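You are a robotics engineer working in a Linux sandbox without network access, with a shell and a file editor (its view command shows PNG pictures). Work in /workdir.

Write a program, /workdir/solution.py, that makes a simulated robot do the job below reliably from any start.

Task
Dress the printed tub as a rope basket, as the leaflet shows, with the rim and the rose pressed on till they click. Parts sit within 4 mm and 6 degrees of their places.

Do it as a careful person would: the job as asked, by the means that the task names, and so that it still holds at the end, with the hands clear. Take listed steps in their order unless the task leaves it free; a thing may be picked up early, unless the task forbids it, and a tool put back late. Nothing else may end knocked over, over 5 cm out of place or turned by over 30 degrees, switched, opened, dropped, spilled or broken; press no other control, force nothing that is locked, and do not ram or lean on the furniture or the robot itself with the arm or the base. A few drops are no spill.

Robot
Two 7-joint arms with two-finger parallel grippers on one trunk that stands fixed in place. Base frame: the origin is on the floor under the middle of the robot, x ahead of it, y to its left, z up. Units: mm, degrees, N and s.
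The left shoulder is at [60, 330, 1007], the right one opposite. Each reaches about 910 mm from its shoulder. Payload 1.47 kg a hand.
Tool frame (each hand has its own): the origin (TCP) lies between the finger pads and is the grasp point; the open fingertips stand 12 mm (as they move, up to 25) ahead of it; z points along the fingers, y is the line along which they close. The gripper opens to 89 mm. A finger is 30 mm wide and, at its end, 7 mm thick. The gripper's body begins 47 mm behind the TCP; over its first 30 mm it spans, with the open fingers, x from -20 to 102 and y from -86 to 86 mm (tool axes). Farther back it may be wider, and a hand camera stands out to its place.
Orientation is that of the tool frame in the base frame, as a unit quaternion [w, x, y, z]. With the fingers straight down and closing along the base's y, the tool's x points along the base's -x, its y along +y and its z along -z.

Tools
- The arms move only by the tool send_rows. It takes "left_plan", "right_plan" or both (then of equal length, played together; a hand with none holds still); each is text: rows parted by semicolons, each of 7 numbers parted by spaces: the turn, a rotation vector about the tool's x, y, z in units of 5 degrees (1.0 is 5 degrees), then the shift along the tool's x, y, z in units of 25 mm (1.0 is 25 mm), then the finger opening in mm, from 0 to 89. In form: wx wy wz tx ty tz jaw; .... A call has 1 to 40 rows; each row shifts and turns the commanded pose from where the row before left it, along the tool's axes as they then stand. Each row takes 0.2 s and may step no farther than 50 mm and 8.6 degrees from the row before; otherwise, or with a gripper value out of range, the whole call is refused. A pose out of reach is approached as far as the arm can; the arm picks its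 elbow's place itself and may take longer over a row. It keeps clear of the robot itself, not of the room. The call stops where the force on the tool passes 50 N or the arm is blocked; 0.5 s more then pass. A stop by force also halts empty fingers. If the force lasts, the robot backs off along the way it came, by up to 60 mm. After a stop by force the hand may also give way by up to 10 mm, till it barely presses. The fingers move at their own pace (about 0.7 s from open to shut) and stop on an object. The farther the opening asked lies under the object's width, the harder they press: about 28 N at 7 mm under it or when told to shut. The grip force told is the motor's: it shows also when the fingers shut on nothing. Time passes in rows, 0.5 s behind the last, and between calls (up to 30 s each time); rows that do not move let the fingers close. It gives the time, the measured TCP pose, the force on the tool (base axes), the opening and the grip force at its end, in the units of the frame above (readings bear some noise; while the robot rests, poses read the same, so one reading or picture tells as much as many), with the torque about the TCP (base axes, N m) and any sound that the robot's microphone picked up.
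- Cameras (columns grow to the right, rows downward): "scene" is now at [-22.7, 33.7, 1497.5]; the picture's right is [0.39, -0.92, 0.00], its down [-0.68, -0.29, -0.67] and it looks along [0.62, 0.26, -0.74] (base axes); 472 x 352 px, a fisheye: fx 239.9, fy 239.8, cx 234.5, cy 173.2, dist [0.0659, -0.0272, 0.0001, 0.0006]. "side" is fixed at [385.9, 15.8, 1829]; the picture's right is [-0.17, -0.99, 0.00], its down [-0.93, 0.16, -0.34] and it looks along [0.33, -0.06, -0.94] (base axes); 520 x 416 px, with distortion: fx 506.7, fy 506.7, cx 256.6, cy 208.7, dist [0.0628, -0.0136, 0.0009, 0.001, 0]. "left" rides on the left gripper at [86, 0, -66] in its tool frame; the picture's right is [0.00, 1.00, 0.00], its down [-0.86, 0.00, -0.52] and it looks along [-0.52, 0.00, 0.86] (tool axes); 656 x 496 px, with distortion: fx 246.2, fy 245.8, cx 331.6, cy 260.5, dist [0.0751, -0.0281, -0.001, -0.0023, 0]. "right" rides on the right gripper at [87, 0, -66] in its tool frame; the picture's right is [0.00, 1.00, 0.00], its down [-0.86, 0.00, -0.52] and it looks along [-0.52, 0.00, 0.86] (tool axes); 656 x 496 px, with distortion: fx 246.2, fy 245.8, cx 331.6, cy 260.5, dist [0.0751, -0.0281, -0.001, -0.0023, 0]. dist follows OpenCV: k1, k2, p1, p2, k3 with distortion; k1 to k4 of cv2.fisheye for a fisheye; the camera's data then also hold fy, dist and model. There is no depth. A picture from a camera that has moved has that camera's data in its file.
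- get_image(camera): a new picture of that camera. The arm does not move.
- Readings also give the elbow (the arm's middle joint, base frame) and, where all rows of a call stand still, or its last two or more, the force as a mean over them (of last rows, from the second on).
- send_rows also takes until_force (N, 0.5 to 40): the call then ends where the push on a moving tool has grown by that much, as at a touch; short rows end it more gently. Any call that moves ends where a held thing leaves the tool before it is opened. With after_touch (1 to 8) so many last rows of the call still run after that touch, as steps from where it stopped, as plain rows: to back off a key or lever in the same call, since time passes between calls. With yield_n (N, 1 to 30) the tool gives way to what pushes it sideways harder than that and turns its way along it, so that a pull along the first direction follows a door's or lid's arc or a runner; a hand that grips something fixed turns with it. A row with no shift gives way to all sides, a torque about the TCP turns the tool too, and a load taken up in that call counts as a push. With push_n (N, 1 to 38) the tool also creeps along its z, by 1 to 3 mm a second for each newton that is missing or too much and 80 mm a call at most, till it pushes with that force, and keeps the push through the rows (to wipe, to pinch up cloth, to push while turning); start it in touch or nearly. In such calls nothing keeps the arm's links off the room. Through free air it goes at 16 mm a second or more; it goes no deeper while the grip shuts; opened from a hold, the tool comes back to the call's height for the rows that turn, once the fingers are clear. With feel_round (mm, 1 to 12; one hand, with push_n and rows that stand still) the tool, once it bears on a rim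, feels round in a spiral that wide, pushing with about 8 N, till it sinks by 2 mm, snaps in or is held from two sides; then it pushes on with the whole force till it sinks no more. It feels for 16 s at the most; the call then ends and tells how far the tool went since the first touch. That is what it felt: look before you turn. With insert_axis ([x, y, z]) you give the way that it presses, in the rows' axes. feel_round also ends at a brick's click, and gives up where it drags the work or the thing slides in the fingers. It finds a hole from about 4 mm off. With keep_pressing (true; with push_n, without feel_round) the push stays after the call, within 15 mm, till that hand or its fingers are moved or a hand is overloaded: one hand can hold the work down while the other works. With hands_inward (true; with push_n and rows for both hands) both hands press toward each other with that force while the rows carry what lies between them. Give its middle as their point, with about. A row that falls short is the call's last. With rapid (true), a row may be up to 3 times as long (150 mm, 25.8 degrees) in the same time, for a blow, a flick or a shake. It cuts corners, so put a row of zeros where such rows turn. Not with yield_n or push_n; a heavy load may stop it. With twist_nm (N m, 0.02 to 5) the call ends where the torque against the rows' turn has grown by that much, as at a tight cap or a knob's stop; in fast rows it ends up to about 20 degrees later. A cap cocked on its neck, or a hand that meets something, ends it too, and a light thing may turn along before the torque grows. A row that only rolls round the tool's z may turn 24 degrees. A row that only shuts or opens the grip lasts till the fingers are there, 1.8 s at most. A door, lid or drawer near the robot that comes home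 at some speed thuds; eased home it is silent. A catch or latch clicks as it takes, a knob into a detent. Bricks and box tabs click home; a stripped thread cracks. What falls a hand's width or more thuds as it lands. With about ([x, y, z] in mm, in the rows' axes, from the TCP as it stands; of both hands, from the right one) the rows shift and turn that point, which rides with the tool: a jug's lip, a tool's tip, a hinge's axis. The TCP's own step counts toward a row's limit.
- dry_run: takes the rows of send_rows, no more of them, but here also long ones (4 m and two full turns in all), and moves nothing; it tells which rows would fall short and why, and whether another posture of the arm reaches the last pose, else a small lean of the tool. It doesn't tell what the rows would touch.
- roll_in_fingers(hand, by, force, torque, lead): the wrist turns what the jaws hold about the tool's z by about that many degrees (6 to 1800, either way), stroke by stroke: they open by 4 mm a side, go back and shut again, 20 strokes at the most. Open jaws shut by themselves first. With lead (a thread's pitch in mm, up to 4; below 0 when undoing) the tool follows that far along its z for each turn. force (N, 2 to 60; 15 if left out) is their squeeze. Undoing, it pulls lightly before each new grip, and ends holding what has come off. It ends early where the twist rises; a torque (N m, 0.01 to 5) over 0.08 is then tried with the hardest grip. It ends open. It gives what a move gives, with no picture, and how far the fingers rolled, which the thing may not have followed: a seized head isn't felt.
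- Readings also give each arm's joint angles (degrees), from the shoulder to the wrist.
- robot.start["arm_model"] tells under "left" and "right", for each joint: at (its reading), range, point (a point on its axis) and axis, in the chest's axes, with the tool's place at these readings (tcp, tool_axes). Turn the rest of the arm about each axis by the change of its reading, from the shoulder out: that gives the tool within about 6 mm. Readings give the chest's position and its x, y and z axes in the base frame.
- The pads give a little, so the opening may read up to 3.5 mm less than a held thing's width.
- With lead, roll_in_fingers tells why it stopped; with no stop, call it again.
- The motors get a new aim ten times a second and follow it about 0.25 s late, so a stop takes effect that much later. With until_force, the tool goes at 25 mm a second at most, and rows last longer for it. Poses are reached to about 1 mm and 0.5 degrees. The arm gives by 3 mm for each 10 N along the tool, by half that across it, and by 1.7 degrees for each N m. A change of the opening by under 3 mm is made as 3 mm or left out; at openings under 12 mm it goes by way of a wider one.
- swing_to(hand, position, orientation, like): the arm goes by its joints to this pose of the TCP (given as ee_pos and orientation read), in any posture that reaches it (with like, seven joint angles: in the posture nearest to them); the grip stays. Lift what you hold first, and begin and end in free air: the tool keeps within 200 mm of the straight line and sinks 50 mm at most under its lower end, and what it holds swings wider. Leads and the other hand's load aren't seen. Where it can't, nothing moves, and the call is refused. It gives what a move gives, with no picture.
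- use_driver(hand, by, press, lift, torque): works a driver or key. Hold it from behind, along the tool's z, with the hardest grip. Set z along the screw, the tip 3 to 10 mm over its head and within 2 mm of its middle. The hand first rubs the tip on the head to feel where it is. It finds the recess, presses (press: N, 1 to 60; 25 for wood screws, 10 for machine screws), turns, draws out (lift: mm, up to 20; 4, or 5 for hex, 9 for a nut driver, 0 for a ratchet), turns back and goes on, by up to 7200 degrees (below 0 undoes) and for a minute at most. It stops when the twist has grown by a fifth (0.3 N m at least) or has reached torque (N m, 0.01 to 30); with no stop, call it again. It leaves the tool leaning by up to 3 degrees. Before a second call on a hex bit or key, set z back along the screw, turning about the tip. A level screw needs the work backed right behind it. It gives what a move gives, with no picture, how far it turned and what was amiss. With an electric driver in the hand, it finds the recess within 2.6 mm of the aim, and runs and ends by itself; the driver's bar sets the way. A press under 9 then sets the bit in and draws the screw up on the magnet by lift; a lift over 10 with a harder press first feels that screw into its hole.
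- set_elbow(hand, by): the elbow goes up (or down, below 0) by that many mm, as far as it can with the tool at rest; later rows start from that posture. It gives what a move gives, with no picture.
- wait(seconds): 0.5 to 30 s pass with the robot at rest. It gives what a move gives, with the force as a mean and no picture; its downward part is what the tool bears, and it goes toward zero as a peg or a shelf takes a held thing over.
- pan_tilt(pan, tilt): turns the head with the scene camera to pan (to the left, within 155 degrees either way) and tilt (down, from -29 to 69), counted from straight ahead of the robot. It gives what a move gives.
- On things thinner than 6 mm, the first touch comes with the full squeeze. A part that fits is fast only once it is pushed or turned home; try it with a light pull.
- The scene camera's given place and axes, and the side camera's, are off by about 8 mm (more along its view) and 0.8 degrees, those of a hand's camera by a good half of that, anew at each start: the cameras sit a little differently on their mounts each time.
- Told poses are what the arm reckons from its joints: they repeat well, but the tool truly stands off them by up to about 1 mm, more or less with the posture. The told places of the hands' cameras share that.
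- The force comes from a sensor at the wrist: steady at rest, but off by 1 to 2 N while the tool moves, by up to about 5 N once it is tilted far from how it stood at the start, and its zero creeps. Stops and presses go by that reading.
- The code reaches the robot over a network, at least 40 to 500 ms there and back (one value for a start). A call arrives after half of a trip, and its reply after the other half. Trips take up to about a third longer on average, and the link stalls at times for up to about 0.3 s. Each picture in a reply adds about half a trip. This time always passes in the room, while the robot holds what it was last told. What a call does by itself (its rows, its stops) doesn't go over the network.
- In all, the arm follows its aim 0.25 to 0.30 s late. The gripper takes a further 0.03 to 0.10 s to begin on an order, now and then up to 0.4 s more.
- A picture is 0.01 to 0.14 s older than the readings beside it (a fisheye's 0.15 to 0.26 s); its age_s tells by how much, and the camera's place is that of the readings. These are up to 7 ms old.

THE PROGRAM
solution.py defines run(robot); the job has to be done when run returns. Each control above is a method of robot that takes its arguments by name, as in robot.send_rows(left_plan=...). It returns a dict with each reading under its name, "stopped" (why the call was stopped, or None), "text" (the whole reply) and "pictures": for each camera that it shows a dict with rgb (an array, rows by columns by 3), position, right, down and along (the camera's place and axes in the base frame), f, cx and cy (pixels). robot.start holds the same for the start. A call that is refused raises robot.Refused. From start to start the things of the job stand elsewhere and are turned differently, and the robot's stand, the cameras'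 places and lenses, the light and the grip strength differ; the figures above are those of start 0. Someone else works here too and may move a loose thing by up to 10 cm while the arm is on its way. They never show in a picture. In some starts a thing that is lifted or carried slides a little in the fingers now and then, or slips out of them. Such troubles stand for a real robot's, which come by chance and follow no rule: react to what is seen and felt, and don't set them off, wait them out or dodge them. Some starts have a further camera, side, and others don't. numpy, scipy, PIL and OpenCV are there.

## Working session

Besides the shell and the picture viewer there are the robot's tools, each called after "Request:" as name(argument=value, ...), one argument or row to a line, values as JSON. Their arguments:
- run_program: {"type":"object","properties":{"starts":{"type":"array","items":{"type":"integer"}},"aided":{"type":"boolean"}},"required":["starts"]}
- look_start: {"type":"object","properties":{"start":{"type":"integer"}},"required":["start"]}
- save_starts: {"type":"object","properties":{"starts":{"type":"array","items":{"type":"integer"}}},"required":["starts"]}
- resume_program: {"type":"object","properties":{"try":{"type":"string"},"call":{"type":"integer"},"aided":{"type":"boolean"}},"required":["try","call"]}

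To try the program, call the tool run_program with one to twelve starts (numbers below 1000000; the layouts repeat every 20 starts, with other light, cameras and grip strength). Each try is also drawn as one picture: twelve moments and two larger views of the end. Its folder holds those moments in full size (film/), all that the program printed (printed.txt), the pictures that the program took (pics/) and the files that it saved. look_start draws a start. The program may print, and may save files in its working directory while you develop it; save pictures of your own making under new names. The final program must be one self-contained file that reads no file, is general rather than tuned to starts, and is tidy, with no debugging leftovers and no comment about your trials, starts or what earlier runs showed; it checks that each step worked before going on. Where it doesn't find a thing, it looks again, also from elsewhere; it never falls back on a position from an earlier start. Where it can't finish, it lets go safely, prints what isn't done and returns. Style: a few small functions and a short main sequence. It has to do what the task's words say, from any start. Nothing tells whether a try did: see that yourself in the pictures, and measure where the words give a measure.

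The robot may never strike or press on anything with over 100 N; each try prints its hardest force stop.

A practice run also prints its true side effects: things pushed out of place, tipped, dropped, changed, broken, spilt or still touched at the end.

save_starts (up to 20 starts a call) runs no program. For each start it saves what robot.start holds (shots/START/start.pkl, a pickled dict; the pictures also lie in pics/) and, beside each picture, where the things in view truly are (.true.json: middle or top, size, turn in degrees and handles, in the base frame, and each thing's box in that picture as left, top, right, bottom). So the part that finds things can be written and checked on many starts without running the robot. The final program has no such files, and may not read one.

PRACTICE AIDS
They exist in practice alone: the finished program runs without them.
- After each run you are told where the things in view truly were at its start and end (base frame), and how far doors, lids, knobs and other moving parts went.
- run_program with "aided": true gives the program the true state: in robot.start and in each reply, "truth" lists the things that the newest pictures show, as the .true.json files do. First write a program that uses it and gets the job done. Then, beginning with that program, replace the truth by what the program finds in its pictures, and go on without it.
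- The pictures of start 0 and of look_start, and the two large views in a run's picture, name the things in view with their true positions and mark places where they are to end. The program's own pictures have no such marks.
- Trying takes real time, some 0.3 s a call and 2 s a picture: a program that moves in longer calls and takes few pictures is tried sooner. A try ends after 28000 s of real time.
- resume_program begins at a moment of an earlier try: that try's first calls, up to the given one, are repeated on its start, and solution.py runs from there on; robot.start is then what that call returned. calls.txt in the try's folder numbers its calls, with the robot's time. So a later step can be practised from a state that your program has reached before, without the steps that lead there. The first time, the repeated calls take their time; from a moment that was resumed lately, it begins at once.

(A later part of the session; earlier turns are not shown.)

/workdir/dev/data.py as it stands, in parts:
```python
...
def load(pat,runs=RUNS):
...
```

```bash
cd /workdir; ls; ls dev runs; cat dev/vis.py; cat dev/data.py
```

```text
dev
pics
runs
shots
solution.py
start0
v
dev:
calib.py
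cam.py
data.py
e1.py
e10.py
e2.py
e3.py
e4.py
e5.py
e6.py
e7.py
e8.py
e9.py
f2.py
f3.py
fing.py
fit0.py
fit1.py
kin.py
lib.py
lib2.py
mont.py
v1.py
vis.py
zoom.py

runs:
002_start5
004_start0
005_start1
006_start0
007_start0
008_start1
009_start2
010_start2
011_start2
012_start2
013_start3
014_start3
015_start0
015_start1
015_start4
015_start5
015_start6
015_start7
016_start3
017_start3
018_start3
019_start3
020_start3
021_start3
import numpy as np, cv2
from scipy.spatial.transform import Rotation as Rot
RANDOM = np.random.default_rng(0)
UP = np.array([0., 0, 1])
WARM, RED, GREEN, DARK, ANY = np.array([7., 0, -7]), np.array([2., -2, 0]), np.array([0, 3., -3]), np.array([-1.5] * 3), None
MOUNT = np.array([86.3, 0, -65.7])
MOUNT_AXES = np.array([[0, 1, 0], [-0.8572, 0, -0.5150], [-0.5150, 0, 0.8572]])
class View:
    def __init__(self, picture, eye, axes):
        self.picture, self.eye, self.axes = picture, eye, axes
        self.log = np.log(cv2.GaussianBlur(picture['rgb'].astype(np.float32), (0, 0), 0.7) + 8)
    def pixels(self, points):
        lens, k = self.picture, [float(v) for v in self.picture['dist']]
        x, y, z = np.moveaxis(((points - self.eye) @ self.axes.T).astype(np.float32), -1, 0)
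        x, y = x / np.maximum(z, 1), y / np.maximum(z, 1)
        r2 = np.minimum(x * x + y * y, 3)
        scale = 1 + r2 * (k[0] + r2 * k[1]) + 2 * (k[2] * y + k[3] * x)
        return (np.float32(lens['f'] * (x * scale + k[3] * r2) + lens['cx']),
                np.float32(lens['fy'] * (y * scale + k[2] * r2) + lens['cy']))
    def colour(self, points):
        return cv2.remap(self.log, *self.pixels(points), cv2.INTER_LINEAR, borderValue=[np.nan] * 3)
    def step(self, inner, outer, hue):
        change = self.colour(inner) - self.colour(outer)
        amount = 3 * np.linalg.norm(change, axis=-1) if hue is ANY else change @ hue
        return np.nan_to_num(amount / (1 + abs(amount)))
def frames(poses):
    return Rot.from_rotvec(poses[..., 3:5] @ np.eye(2, 3), degrees=True).as_matrix()
def match(views, edges, poses, gap, count=72):
    angles = np.linspace(0, 2 * np.pi, count, endpoint=False)
    axes = frames(poses)
    out = np.stack([np.cos(angles), np.sin(angles)], 1) @ axes[:, :, :2].transpose(0, 2, 1)
    total = weight = 0
    for view in views:
        facing = np.einsum('nki,ni->nk', out, view.eye - poses[:, :3])
        for radius, near, far, hue in edges:
            z = np.where(facing > radius, near, far)
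            used = np.isfinite(z)
            points = poses[:, None, :3] + radius * out + np.nan_to_num(z)[..., None] * axes[:, None, :, 2]
            total = total + (used * view.step(points - gap * out, points + gap * out, hue)).sum(1)
            weight = weight + used.sum(1)
    return total / np.maximum(weight, 1)
def search(score, guess, spread, gaps=(3, 0.8), rounds=18):
    mean, cov = np.array(guess, float), np.diag(np.square(spread, dtype=float))
    for gap in np.geomspace(*gaps, rounds):
        tries = RANDOM.multivariate_normal(mean, cov, 240)
        best = tries[np.argsort(-score(tries, gap))[:30]]
        cov = 0.3 * cov + 0.7 * (best - mean).T @ (best - mean) / len(best)
        mean = best.mean(0)
    return mean
def fit(views, edges, guess, spread, pull=0.002):
    guess = np.r_[guess, 0, 0][:5]; free = np.array(spread) > 0
    def score(poses, gap):
        return match(views, edges, poses, gap) - pull * np.log1p(((poses - guess)[:, free] / np.array(spread)[free]) ** 2).sum(1)
    pose = search(score, guess, spread)
    return pose, match(views, edges, pose[None], 1.5)[0]
def calibrate(pictures):
    runs = [([15, 51.5, -1], [15, 51.5, 11], [0, 1, 0]), ([15, 52.5, -17], [15, 52.5, -6], [0, 1, 0]),
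            ([15, 46.5, 11.7], [15, 50.5, 11.7], [0, 0, 1]), ([-12, 44.3, 11.9], [12, 44.3, 11.9], [0, -1, 0]),
            ([-13.9, 44.3, -18], [-13.9, 44.3, 9], [0, -1, 0])]
    points = np.vstack([np.linspace(a, b, 8) * [1, s, 1] for a, b, _ in runs for s in (1, -1)])
    out = np.vstack([np.tile(o, (8, 1)) * [1, s, 1] for _, _, o in runs for s in (1, -1)])
    views = [View(p, MOUNT, MOUNT_AXES) for p in pictures]
    def score(errors, gap):
        seen = points + np.cross(np.radians(errors[:, None, 3:]), points - MOUNT) - errors[:, None, :3]
        sharp = np.mean([v.step(seen - gap * out, seen + gap * out, DARK / 3).mean(1) for v in views], 0)
        return sharp - 0.006 * (errors[:, 3:] ** 2).sum(1)
    error = search(score, np.zeros(6), [5, 4, 6, .3, .3, .3], (5, 0.6), 30)
    turn = Rot.from_rotvec(error[3:], degrees=True).as_matrix()
    return MOUNT + error[:3] @ turn, MOUNT_AXES @ turn, error, score(error[None], .6)[0]
import glob,pickle,os,sys,time
from vis import *
np.set_printoptions(precision=2, suppress=True, linewidth=170)
RUNS=['014_start3']+['015_start%d'%s for s in (0,1,4,5,6,7)]
NM={'braid hoop':'braid','plait hoop':'plait','pearl hoop':'pearl','satin rim':'rim','coiled tub lid':'lid','rose knob':'rose','printed tub':'tub'}
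HT=dict(braid=25,plait=12,pearl=14,rim=16,lid=32,rose=27,tub=135)
def ld(f): return pickle.load(open(f,'rb'))
def cals():
    if os.path.exists('/tmp/cals.pkl'): return ld('/tmp/cals.pkl')
    C={}
    for r in RUNS:
        for s in 'lr':
            fs=glob.glob(f'/workdir/runs/{r}/*_{s}_cal.pkl')+sorted(glob.glob(f'/workdir/runs/{r}/*_{s}_braid_look.pkl'))[:1]
            ps=[ld(f)['pic'] for f in fs]; C[r,s]=calibrate(ps); print(r,s,C[r,s][2],round(C[r,s][3],2),'single',[calibrate([p])[2][:3]-C[r,s][2][:3] for p in ps])
    pickle.dump(C,open('/tmp/cals.pkl','wb')); return C
C=cals()
def load(pat,runs=RUNS):
    out=[]
    for r in runs:
        for f in sorted(glob.glob(f'/workdir/runs/{r}/{pat}.pkl')):
            d=ld(f); e,A=C[r,d['side'][0]][:2]; p,R=d['pose']
            v=View(d['pic'],p+R@e,A@R.T); v.name=r[4:]+'/'+f.split('/')[-1][:-4]; v.p,v.R,v.width=p,R,d['width']
            v.things=[(NM[t['name']],np.array([*t['centre'][:2],(t['foot_top_z'][0]+t['foot_top_z'][1]-HT[NM[t['name']]])/2]),t['tilt']) for t in d['truth'] if t['name'] in NM]
            out.append(v)
    return out
def draw(v,edges,pose,im=None,s=2,col=(255,0,255)):
    if im is None: im=cv2.resize((255*(v.picture['rgb']/255.)**.7).astype(np.uint8),None,fx=s,fy=s,interpolation=cv2.INTER_CUBIC)
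    a=np.linspace(0,2*np.pi,72,endpoint=False); A=frames(np.r_[pose,0,0][None,:5])[0]; out=np.c_[np.cos(a),np.sin(a)]@A[:,:2].T
    for r,n,f,h in edges:
        z=np.where(out@(v.eye-pose[:3])>r,n,f); P=(pose[:3]+r*out+z[:,None]*A[:,2])[np.isfinite(z)]
        for u,w in zip(*v.pixels(P)): cv2.circle(im,(int(((u+.5)*s-.5)*16),int(((w+.5)*s-.5)*16)),16,col,-1,cv2.LINE_AA,4)
    return im
if __name__=='__main__':
    V=load('*_close')
    print(np.mean([np.array([v.picture[k] for k in('right','down','along')])@v.R for v in V],0).round(4).tolist())
```

```bash
cd /workdir; cat dev/lib2.py; cat dev/e8.py; cat dev/f3.py; cat dev/v1.py
```

```text
import numpy as np, cv2, pickle
from scipy.spatial.transform import Rotation as Rot
np.set_printoptions(precision=1, suppress=True, linewidth=160)
UP = np.array([0., 0, 1]); TIP = 24.4
def turn(axis, deg): return Rot.from_euler(axis, deg, degrees=True).as_matrix()
def attitude(heading, lean=0, roll=0):
    return turn('z', heading) @ turn('y', 180 - lean) @ turn('z', roll)
def wrap(a): return (a + 180) % 360 - 180
def azim(v): return np.degrees(np.arctan2(v[1], v[0]))
class Hand:
    def __init__(s, robot, side):
        s.robot, s.side, s.sign, s.jaw = robot, side, 1 if side == 'left' else -1, 89
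        s.shoulder = np.array([60, 330 * s.sign, 1007.])
        s.read(robot.start)
    def read(s, reply):
        w, *xyz = reply[s.side + '_orientation']
        s.pos, s.rot = np.array(reply[s.side + '_ee_pos'], float), Rot.from_quat([*xyz, w]).as_matrix()
        s.width, s.force = reply[s.side + '_gripper_width'], np.array(reply[s.side + '_contact_force'])
        s.rep = reply
        return reply
    def wrist(s, pos, rot):
        b = azim(pos - s.shoulder)
        return b + wrap(azim(rot[:, 0]) - b)
    def move(s, pos=None, rot=None, jaw=None, step=40, hold=1, **kw):
        pos = s.pos if pos is None else np.array(pos, float); rot = s.rot if rot is None else rot
        s.jaw = s.jaw if jaw is None else jaw
        spin = s.wrist(pos, rot) - s.wrist(s.pos, s.rot)
        rest = Rot.from_matrix(s.rot.T @ turn('z', -spin) @ rot).as_rotvec()
        n = int(min(40 - hold, max(np.linalg.norm(pos - s.pos) / step, (abs(spin) + np.degrees(np.linalg.norm(rest))) / 8) + 1))
        R = [turn('z', spin * k / n) @ s.rot @ Rot.from_rotvec(rest * k / n).as_matrix() for k in range(n + 1)]
        rows = [[*np.degrees(Rot.from_matrix(a.T @ b).as_rotvec()) / 5, *(pos - s.pos) @ a / n / 25, s.jaw] for a, b in zip(R, R[1:])]
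        rows += [[0] * 6 + [s.jaw]] * hold
        plan = '; '.join(' '.join('%.4f' % v for v in row) for row in rows)
        rep = s.read(s.robot.send_rows(**{s.side + '_plan': plan}, **kw))
        ex = [l[:110] for l in rep['text'].split('\n') if not l.startswith(('time', 'left_', 'right_', 'chest', 'head', 'left joints', 'right joints'))]
        err = np.linalg.norm(s.pos - pos)
        if ex or err > 2.5: print('   t%.1f' % rep['time'], s.side, s.pos, 'err', s.pos - pos, 'F', s.force, 'w', s.width, ex)
        return rep
    def lookout(s):
        return np.array([600, 300 * s.sign, 1010.]), turn('x', -15 * s.sign) @ attitude(0, 20, 180)
    def home(s):
        p, R = s.lookout(); q = Rot.from_matrix(R).as_quat()
        s.read(s.robot.swing_to(hand=s.side, position=p.tolist(), orientation=[float(q[3]), *map(float, q[:3])], like=[0, 0, 0, 110, 0, 50, 0]))
        print(s.side, s.rep[s.side + '_joint angles'], s.rep['time'])
    def pic(s, name):
        rep = s.robot.get_image(camera=s.side)
        pickle.dump({'pic': rep['pictures'][s.side], 'truth': rep.get('truth'), 'pose': (s.pos, s.rot), 'side': s.side, 'width': s.width, 'time': s.rep["time"]}, open("%05d_%s_%s.pkl" % (s.rep["time"] * 10, s.side[0], name), 'wb'))
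        return rep.get('truth')
K = {'braid': (25, 10, 55), 'plait': (12, 7, 55), 'pearl': (14, 8, 55), 'rim': (16, 10, 52), 'lid': (32, 14, 0), 'rose': (27, 21, 0)}
def pickout(T, name, near=None, lo=0, hi=9999):
    c = [t for t in T if name in t['name'] and lo < t['centre'][2] < hi]
    if name != 'printed' and hi < 9999:
        tub = [t for t in T if 'printed' in t['name']]
        if tub: c = [t for t in c if np.linalg.norm(np.subtract(t['centre'], tub[0]['centre'])[:2]) > 30]
    if near is not None: c.sort(key=lambda t: np.linalg.norm(np.subtract(t['centre'][:2], near[:2])))
    return c[0] if c else None
def say(tag, t): print('  ', tag, t and (t['name'], t['centre'], t['yaw'], t['tilt'], t['foot_top_z']))
def one(H, h, name, near):
    ht, depth, rg = K[name]
    T = h.pic(name + '_look'); t = pickout(T, name, near, hi=850); say('look', t)
    tub = np.array(pickout(T, 'printed')['centre'])
    R = attitude(0, 0, 90 * h.sign) if rg else attitude(0, 14, 0)
    off = np.array([-rg, 0, ht - depth]) - R @ [0, 0, TIP]
    for k in range(3):
        c = np.array([*t['centre'][:2], t['foot_top_z'][1] - ht if t['tilt'] < 3 else t['centre'][2] - ht / 2])
        if k == 0: h.move(c + off + [0, 0, 170], R, jaw=26 if rg else 40 if name == 'lid' else 52)
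        h.move(c + off + [0, 0, 45 - ht + depth], R, hold=2)
        t = pickout(h.pic(name + '_close'), name, c, hi=850); say('close', t)
        if t is None: return False
        if np.linalg.norm(np.subtract(t['centre'][:2], c[:2])) < 3: break
    if t['tilt'] > 3: print('TILTED'); off[2] += 4
    h.move(c + off, R, step=6, until_force=5, hold=2)
    h.move(jaw=0, hold=3); print('   width', h.width)
    if h.width < 3: return False
    say('grip', pickout(h.pic(name + '_grip'), name, c))
    h.move(c + off + 45 * UP, R, step=20, hold=0)
    d = (c - tub) * [1, 1, 0]; st = tub * [1, 1, 0] + d * min(1, 160 / np.linalg.norm(d))
    seat = {'lid': 887, 'rose': 913}.get(name, 884)
    for p in (st + 794 * UP, st + (seat + 30) * UP):
        if h.width > 3: h.move(p + off, R, step=25)
    if h.width < 3: return False
    t = pickout(h.pic(name + '_held'), name, st, lo=880); say('held', t); print('      nominal', h.pos - off)
    h.move(tub * [1, 1, 0] + (seat + 30) * UP + off, R, step=25, hold=2)
    if h.width < 3: return False
    T = h.pic(name + '_over'); t = pickout(T, name, tub, lo=890); say('over', t); print('      nominal', h.pos - off)
    tub = np.array(pickout(T, 'lid' if name == 'rose' else 'printed')['centre'])
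    d = (tub - t['centre']) * [1, 1, 0]
    h.move(h.pos + d - 22 * UP, R, step=15, hold=2)
    if h.width < 3: return False
    say('near', pickout(h.pic(name + '_near'), name, tub, lo=880))
    go = ht - depth - 1 + 8 if rg else 8 + 7 + 4
    if name == 'rim': go = 8 + 3
    h.move(h.pos - go * UP, R, step=2, until_force=4)
    if name == 'rose': press(h, R)
    h.move(jaw=h.width + 15, hold=2)
    h.move(h.pos + 60 * UP, R, step=25, hold=2)
    T = h.pic(name + '_after')
    for t in T:
        if np.linalg.norm(np.subtract(t['centre'][:2], tub[:2])) < 60 and 'board' not in t['name']: say('after', t)
    return True
def press(h, R):
    p0 = h.pos.copy(); cmd = np.zeros(3)
    for i in range(14):
        p = p0 * [1, 1, 0] + (h.pos[2] - 4) * UP
        cmd += p - h.pos; rep = h.move(p, step=2, hold=1)
        if 'snap' in rep['text'] or h.force[2] > 38: break
    h.move(h.pos - cmd, step=6, hold=1); print('   back', h.pos - p0, h.force)
def press_rim(h):
    R = attitude(-15 * h.sign, 15, 180)
    h.move([640, 0, 975], R, jaw=89, hold=0); h.move([700, 0, 965], R, hold=2)
    c = np.array(pickout(h.pic('rim_top'), 'printed')['centre'])
    p = np.array([c[0], c[1], 896]) - R @ [-15, 0, 12]
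    h.move(p, R, step=15); h.move(p - 14 * UP, R, step=2, until_force=4)
    press(h, R)
    h.move(h.pos + 60 * UP, R, hold=2)
    for t in h.pic('rim_pressed'):
        if t['name'] in ('printed tub', 'satin rim'): say('pressed', t)
def run(robot):
    L, R = H = Hand(robot, 'left'), Hand(robot, 'right')
    for h in H: h.home()
    for h in H:
        p, r = h.lookout()
        h.move(p + [100, 0, 0], r, hold=2); h.pic('cal'); h.move(p, r, hold=2)
    for name, near in [('braid', (602, 190)), ('braid', (752, -190)), ('plait', (602, 340)), ('pearl', (752, -340)), ('plait', (602, -340)), ('braid', (752, 190)), ('rim', (752, 340)), ('lid', (602, -190)), ('rose', (587, -20))]:
        h = L if near[1] > 0 else R
        for k in range(3):
            print('==', name, h.side, h.rep['time'])
            ok = one(H, h, name, np.array(near))
            if not ok: h.move(h.pos * [1, 1, 0] + 990 * UP, jaw=40)
            if ok and name == 'rim': press_rim(h)
            h.move(h.pos * [1, 1, 0] + max(990, h.pos[2]) * UP, hold=0); h.move(*h.lookout(), jaw=89, hold=2)
            if ok: break
    h.pic('end')
from v1 import *
from scipy.optimize import minimize
def finger(d):
    yo,yo2,zt,yi,zp,xp=d
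    seg=[([15,yo,-1],[15,yo,11],[0,1,0],8),([15,yo2,-17],[15,yo2,-6],[0,1,0],6),([15,46.5,zt],[15,50.5,zt],[0,0,1],8),([-12,yi,zp],[12,yi,zp],[0,-1,0],10),([-xp,yi,-18],[-xp,yi,9],[0,-1,0],10)]
    P=np.vstack([np.linspace(a,b,n) for a,b,o,n in seg]); N=np.vstack([[o]*n for a,b,o,n in seg])
    return np.vstack([P,P*[1,-1,1]]),np.vstack([N,N*[1,-1,1]])
V=[]
for f in sorted(glob.glob('/workdir/shots/*/start.pkl')):
    s=pickle.load(open(f,'rb'))
    for h in ('left','right'):
        p=s['pictures'][h]; R=toolR(s[h+'_orientation'])
        if s[h+'_gripper_width']<88: print(f,'closed'); continue
        V.append((f.split('/')[-2]+h[0],View(p,(p['position']-np.array(s[h+'_ee_pos']))@R,paxes(p)@R)))
print(np.mean([v.eye for n,v in V],0),np.std([v.eye for n,v in V],0),np.mean([v.axes for n,v in V],0))
def sc(v,d):
    P,N=finger(d)
    def f(t,gap):
        Q=P+np.cross(np.radians(t[:,None,3:]),P-v.eye)-t[:,None,:3]
        return soft((v.colour(Q+gap*N)-v.colour(Q-gap*N)).mean(-1),.6).mean(1)-.0015*((t[:,3:]/.5)**2).sum(1)
    return f
d=np.array([51.4,52.4,12,44.4,11.5,14.5])
for it in range(3):
    X=[search(sc(v,d),np.zeros(6),[4,4,4,.3,.3,.3],gaps=(4,.6),rounds=25) for n,v in V]
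    S=np.array([x[1] for x in X]); X=np.array([x[0] for x in X])
    print(d,S.mean().round(3),X.mean(0),X.std(0))
    d=minimize(lambda d:-sum(sc(v,d)(x[None],.6)[0] for (n,v),x in zip(V,X)),d,method='Powell',options=dict(xtol=.02,ftol=1e-4)).x
for (n,v),x,s in zip(V,X,S): print(n,x,round(s,2),v.eye)
import numpy as np, cv2, pickle, glob, time
from scipy.spatial.transform import Rotation as Rot
np.set_printoptions(precision=2, suppress=True, linewidth=170)
RNG=np.random.default_rng(0)
class View:
    def __init__(self, picture, eye, axes):
        self.eye, self.axes, self.p = np.array(eye,float), np.array(axes,float), picture
        self.log = np.log(cv2.GaussianBlur(picture['rgb'].astype(np.float32), (0, 0), 0.7) + 8)
    def pixels(self, points):
        p=self.p; k=p['dist']
        c = ((points - self.eye) @ self.axes.T).astype(np.float32)
        x, y = c[..., 0] / np.maximum(c[..., 2], 1), c[..., 1] / np.maximum(c[..., 2], 1)
        r2 = np.minimum(x * x + y * y, 3)
        s = 1 + r2 * (k[0] + r2 * k[1])
        u = x * s + 2 * k[2] * x * y + k[3] * (r2 + 2 * x * x)
        v = y * s + 2 * k[3] * x * y + k[2] * (r2 + 2 * y * y)
        return (p['f'] * u + p['cx']).astype(np.float32), (p['fy'] * v + p['cy']).astype(np.float32)
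    def colour(self, points):
        u,v=self.pixels(points)
        return cv2.remap(self.log, u, v, cv2.INTER_LINEAR, borderValue=(np.nan,)*3)
def search(score, guess, spread, gaps=(3,.7), rounds=16, count=240):
    mean, cov = np.array(guess, float), np.diag(np.square(spread).astype(float))
    for gap in np.geomspace(*gaps, rounds):
        tries = RNG.multivariate_normal(mean, cov, count)
        best = tries[np.argsort(-score(tries, gap))[:count // 8]]
        cov = .3*cov + .7*(best - mean).T @ (best - mean) / len(best)
        mean = best.mean(0)
    return mean, score(mean[None], gap)[0]
def soft(x,c): return np.nan_to_num(x/(abs(x)+c))
def toolR(q): return Rot.from_quat([*q[1:],q[0]]).as_matrix()
def paxes(p): return np.array([p['right'],p['down'],p['along']],float)
```

```bash
cd /workdir; ls start0/pics; ls runs/015_start1 | head -120 | tr '\n' ' '; cat dev/mont.py dev/zoom.py; nproc
```

```text
000_left.json
000_left.png
000_right.json
000_right.png
000_scene.json
000_scene.png
000_side.json
000_side.png
00087_l_cal.pkl 00104_l_braid_look.pkl 00121_r_cal.pkl 00138_r_braid_look.pkl 00194_l_braid_close.pkl 00234_l_braid_grip.pkl 00281_l_braid_held.pkl 00307_l_braid_over.pkl 00322_l_braid_near.pkl 00386_l_braid_after.pkl 00436_l_plait_look.pkl 00492_r_braid_close.pkl 00532_r_braid_grip.pkl 00576_r_braid_held.pkl 00601_r_braid_over.pkl 00617_r_braid_near.pkl 00681_r_braid_after.pkl 00731_r_pearl_look.pkl 00787_l_plait_close.pkl 00830_l_plait_grip.pkl 00886_l_plait_held.pkl 00912_l_plait_over.pkl 00928_l_plait_near.pkl 00982_l_plait_after.pkl 01029_l_braid_look.pkl 01085_r_pearl_close.pkl 01131_r_pearl_grip.pkl 01187_r_pearl_held.pkl 01212_r_pearl_over.pkl 01228_r_pearl_near.pkl 01282_r_pearl_after.pkl 01331_r_plait_look.pkl 01387_r_plait_close.pkl 01430_r_plait_grip.pkl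 01503_r_plait_held.pkl 01529_r_plait_over.pkl 01544_r_plait_near.pkl 01599_r_plait_after.pkl 01647_r_lid_look.pkl 01703_l_braid_close.pkl 01745_l_braid_grip.pkl 01789_l_braid_held.pkl 01814_l_braid_over.pkl 01830_l_braid_near.pkl 01894_l_braid_after.pkl 01943_l_rim_look.pkl 01999_l_rim_close.pkl 02042_l_rim_grip.pkl 02100_l_rim_held.pkl 02126_l_rim_over.pkl 02141_l_rim_near.pkl 02193_l_rim_after.pkl 02247_l_rim_top.pkl 02404_l_rim_pressed.pkl 02527_r_lid_close.pkl 02568_r_lid_grip.pkl 02615_r_lid_held.pkl 02641_r_lid_over.pkl 02657_r_lid_near.pkl 02714_r_lid_after.pkl 02790_r_rose_look.pkl 02874_r_rose_close.pkl 02919_r_rose_grip.pkl 02964_r_rose_held.pkl 02987_r_rose_over.pkl 03003_r_rose_near.pkl 03151_r_rose_after.pkl 03227_r_end.pkl calls.txt film film.png pics printed.txt solution.py import sys,pickle,cv2,numpy as np
# usage: mont.py out cols scale files...
out,cols,sc=sys.argv[1],int(sys.argv[2]),float(sys.argv[3])
ims=[]
for f in sys.argv[4:]:
    if f.endswith('.pkl'):
        d=pickle.load(open(f,'rb')); im=d['pic']['rgb'][:,:,::-1]
    else: im=cv2.imread(f)
    if im.shape[:2]==(496,656): im=im[::-1,::-1]
    else: im=cv2.resize(im,(656,496),interpolation=cv2.INTER_CUBIC)
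    im=cv2.resize(im,None,fx=sc,fy=sc,interpolation=cv2.INTER_CUBIC if sc>1 else cv2.INTER_AREA)
    cv2.putText(im,f.split('/')[-1][:-4],(5,15),0,.5,(255,0,0),1)
    ims.append(im)
while len(ims)%cols: ims.append(ims[0]*0)
cv2.imwrite(out,np.vstack([np.hstack(ims[i:i+cols]) for i in range(0,len(ims),cols)]))
import sys,pickle,cv2,numpy as np
out,cols,s=sys.argv[1],int(sys.argv[2]),float(sys.argv[3]); x0,y0,x1,y1=map(int,sys.argv[4].split(','))
ims=[]
for f in sys.argv[5:]:
    d=pickle.load(open(f,'rb')); im=d['pic']['rgb'][::-1,::-1,::-1]
    if d.get('side')=='right' and 'rose' not in f and 'lid' not in f: im=im[:,::-1]
    im=cv2.resize((255*(im[y0:y1,x0:x1]/255.)**.7).astype(np.uint8),None,fx=s,fy=s,interpolation=cv2.INTER_CUBIC)
    cv2.putText(im,'/'.join(f.split('/')[-2:])[:-4],(5,15),0,.5,(0,255,255),1); ims.append(im)
while len(ims)%cols: ims.append(ims[0]*0)
cv2.imwrite(out,np.vstack([np.hstack(ims[i:i+cols]) for i in range(0,len(ims),cols)]))
2
```

View /workdir/start0/pics/000_left.png

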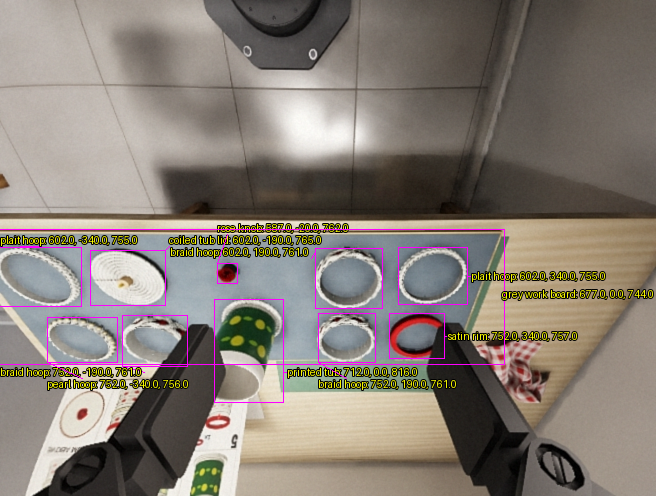

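View /workdir/start0/pics/000_scene.png

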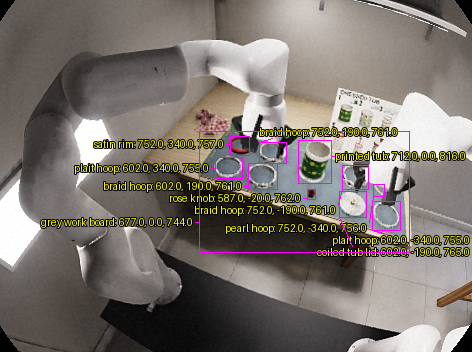

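```bash
cd /workdir; python3 dev/mont.py v/a.png 2 1 runs/015_start1/00087_l_cal.pkl runs/015_start1/00104_l_braid_look.pkl runs/015_start1/00121_r_cal.pkl runs/015_start1/00138_r_braid_look.pkl; python3 - <<'E'
import pickle,glob,numpy as np
for f in sorted(glob.glob('shots/*/start.pkl'),key=lambda f:int(f.split('/')[1])):
    s=pickle.load(open(f,'rb'))
    print(f.split('/')[1],s['left_ee_pos'],s['left_orientation'],s['right_ee_pos'],s['right_orientation'],s['left_gripper_width'],list(s['pictures']))
print(s.keys())
E
```

```text
0 [435.4, 156.4, 1064.5] [0.0, 0.001, 1.0, 0.0] [432.1, -166.5, 1031.1] [0.0, 0.001, 1.0, 0.0] 88.8 ['scene', 'right', 'left', 'side']
1 [353.0, 602.0, 1099.5] [-0.001, 0.001, 1.0, -0.001] [371.2, -124.8, 1113.4] [0.0, 0.001, 1.0, 0.0] 88.8 ['scene', 'right', 'left', 'side']
2 [365.8, 139.3, 1094.9] [-0.001, 0.0, 1.0, 0.0] [438.1, -147.9, 1065.5] [0.0, 0.0, 1.0, 0.0] 88.8 ['scene', 'right', 'left', 'side']
3 [353.5, 602.8, 1123.0] [0.0, 0.0, 1.0, 0.0] [368.4, -133.0, 1092.0] [0.0, 0.001, 1.0, 0.0] 88.8 ['scene', 'right', 'left', 'side']
4 [422.4, 189.0, 1056.6] [0.0, 0.0, 1.0, 0.0] [343.7, -188.4, 1124.1] [0.0, 0.001, 1.0, -0.001] 88.8 ['scene', 'right', 'left', 'side']
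5 [372.6, 120.7, 1113.1] [0.0, 0.0, 1.0, 0.0] [371.4, -123.3, 1121.5] [0.001, 0.0, 1.0, 0.0] 88.9 ['scene', 'right', 'left', 'side']
6 [424.2, 186.1, 1070.5] [0.001, 0.0, 1.0, -0.001] [433.9, -160.8, 1064.6] [0.001, 0.0, 1.0, 0.0] 89.0 ['scene', 'right', 'left', 'side']
7 [430.8, 170.3, 1026.4] [0.001, 0.002, 1.0, 0.001] [353.0, -603.0, 1123.9] [0.0, 0.0, 1.0, 0.0] 88.9 ['scene', 'right', 'left', 'side']
8 [353.3, 602.7, 1125.1] [0.0, 0.0, 1.0, 0.0] [409.4, -215.3, 1059.8] [0.001, 0.001, 1.0, 0.0] 88.9 ['scene', 'right', 'left', 'side']
9 [420.0, 194.4, 1082.2] [0.0, 0.001, 1.0, 0.0] [433.4, -162.9, 1074.3] [0.001, 0.001, 1.0, 0.0] 88.8 ['scene', 'right', 'left', 'side']
10 [369.7, 129.6, 1116.3] [0.0, 0.0, 1.0, 0.0] [431.0, -169.4, 1075.6] [-0.001, 0.001, 1.0, 0.0] 88.7 ['scene', 'right', 'left', 'side']
11 [352.9, 603.0, 1046.2] [0.0, 0.0, 1.0, 0.0] [353.6, -603.0, 1122.4] [0.002, 0.0, 1.0, -0.001] 88.8 ['scene', 'right', 'left', 'side']
12 [373.8, 116.8, 1073.2] [0.001, 0.0, 1.0, 0.0] [410.0, -214.3, 1043.6] [0.0, 0.001, 1.0, 0.0] 88.8 ['scene', 'right', 'left', 'side']
13 [372.9, 118.2, 1084.6] [0.0, 0.0, 1.0, 0.0] [437.2, -152.9, 1045.2] [0.001, 0.001, 1.0, 0.0] 88.8 ['scene', 'right', 'left', 'side']
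14 [353.6, 602.5, 1033.9] [0.0, 0.001, 1.0, 0.001] [433.7, -162.0, 1058.1] [0.002, 0.0, 1.0, -0.002] 88.9 ['scene', 'right', 'left', 'side']
15 [369.9, 127.8, 1099.2] [0.0, 0.001, 1.0, 0.0] [431.4, -167.9, 1051.3] [0.001, 0.001, 1.0, 0.0] 88.8 ['scene', 'right', 'left', 'side']
16 [367.7, 135.2, 1132.8] [-0.001, 0.0, 1.0, 0.001] [418.7, -197.5, 1079.2] [0.0, 0.001, 1.0, 0.0] 88.9 ['scene', 'right', 'left', 'side']
17 [416.0, 202.4, 1063.8] [0.0, 0.0, 1.0, 0.0] [419.9, -194.7, 1054.9] [0.001, 0.001, 1.0, 0.0] 88.9 ['scene', 'right', 'left', 'side']
18 [353.3, 169.3, 1098.3] [0.001, 0.0, 1.0, 0.0] [344.6, -185.0, 1135.3] [0.001, -0.002, 1.0, -0.001] 88.8 ['scene', 'right', 'left', 'side']
19 [441.0, 139.4, 1062.1] [0.0, -0.001, 1.0, -0.001] [362.4, -148.7, 1109.7] [0.001, 0.001, 1.0, 0.0] 88.8 ['scene', 'right', 'left', 'side']
20 [441.7, 137.2, 1040.4] [0.0, 0.001, 1.0, 0.0] [352.8, -603.1, 1032.5] [0.0, 0.0, 1.0, 0.0] 88.8 ['scene', 'right', 'left', 'side']
21 [348.5, 178.9, 1124.4] [0.0, 0.0, 1.0, 0.0] [411.3, -212.5, 1068.1] [0.0, 0.001, 1.0, 0.0] 88.8 ['scene', 'right', 'left', 'side']
42 [345.9, 182.9, 1131.2] [0.0, 0.001, 1.0, 0.0] [430.0, -171.7, 1060.6] [-0.001, 0.002, 1.0, 0.0] 88.8 ['scene', 'right', 'left', 'side']
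103 [353.0, 602.5, 1096.1] [0.001, 0.001, 1.0, 0.0] [434.5, -160.7, 1045.4] [0.001, 0.001, 1.0, 0.001] 88.9 ['scene', 'right', 'left', 'side']
504 [345.2, 182.7, 1118.1] [0.0, 0.004, 1.0, 0.0] [429.7, -171.6, 1040.9] [0.0, 0.0, 1.0, 0.0] 88.8 ['scene', 'right', 'left', 'side']
777 [434.6, 160.6, 1038.2] [0.0, 0.002, 1.0, 0.0] [373.7, -116.9, 1081.3] [0.0, 0.0, 1.0, 0.0] 88.9 ['scene', 'right', 'left', 'side']
1005 [353.7, 602.6, 1109.9] [0.001, 0.001, 1.0, 0.0] [414.5, -205.0, 1037.6] [0.0, 0.0, 1.0, 0.0] 88.8 ['scene', 'right', 'left', 'side']
20006 [453.3, 216.4, 1052.6] [0.0, 0.0, 1.0, -0.001] [353.2, -602.9, 1089.9] [0.0, 0.0, 1.0, 0.0] 88.8 ['scene', 'right', 'left', 'side']
300007 [371.7, 123.4, 1123.1] [0.0, 0.0, 1.0, 0.0] [364.3, -143.8, 1132.1] [0.0, 0.0, 1.0, 0.0] 88.8 ['scene', 'right', 'left', 'side']
999988 [353.4, 602.8, 1095.1] [0.0, 0.0, 1.0, 0.0] [369.9, -128.1, 1111.0] [0.0, 0.002, 1.0, 0.0] 88.8 ['scene', 'right', 'left', 'side']
dict_keys(['stopped', 'text', 'time', 'left_ee_pos', 'left_orientation', 'left_contact_force', 'left_wrist_torque', 'left_gripper_width', 'left_grasp_force', 'left_joint angles', 'left_elbow', 'right_ee_pos', 'right_orientation', 'right_contact_force', 'right_wrist_torque', 'right_gripper_width', 'right_grasp_force', 'right_joint angles', 'right_elbow', 'chest position', 'chest axes', 'head pan, tilt', 'pictures', 'arm_model'])
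```

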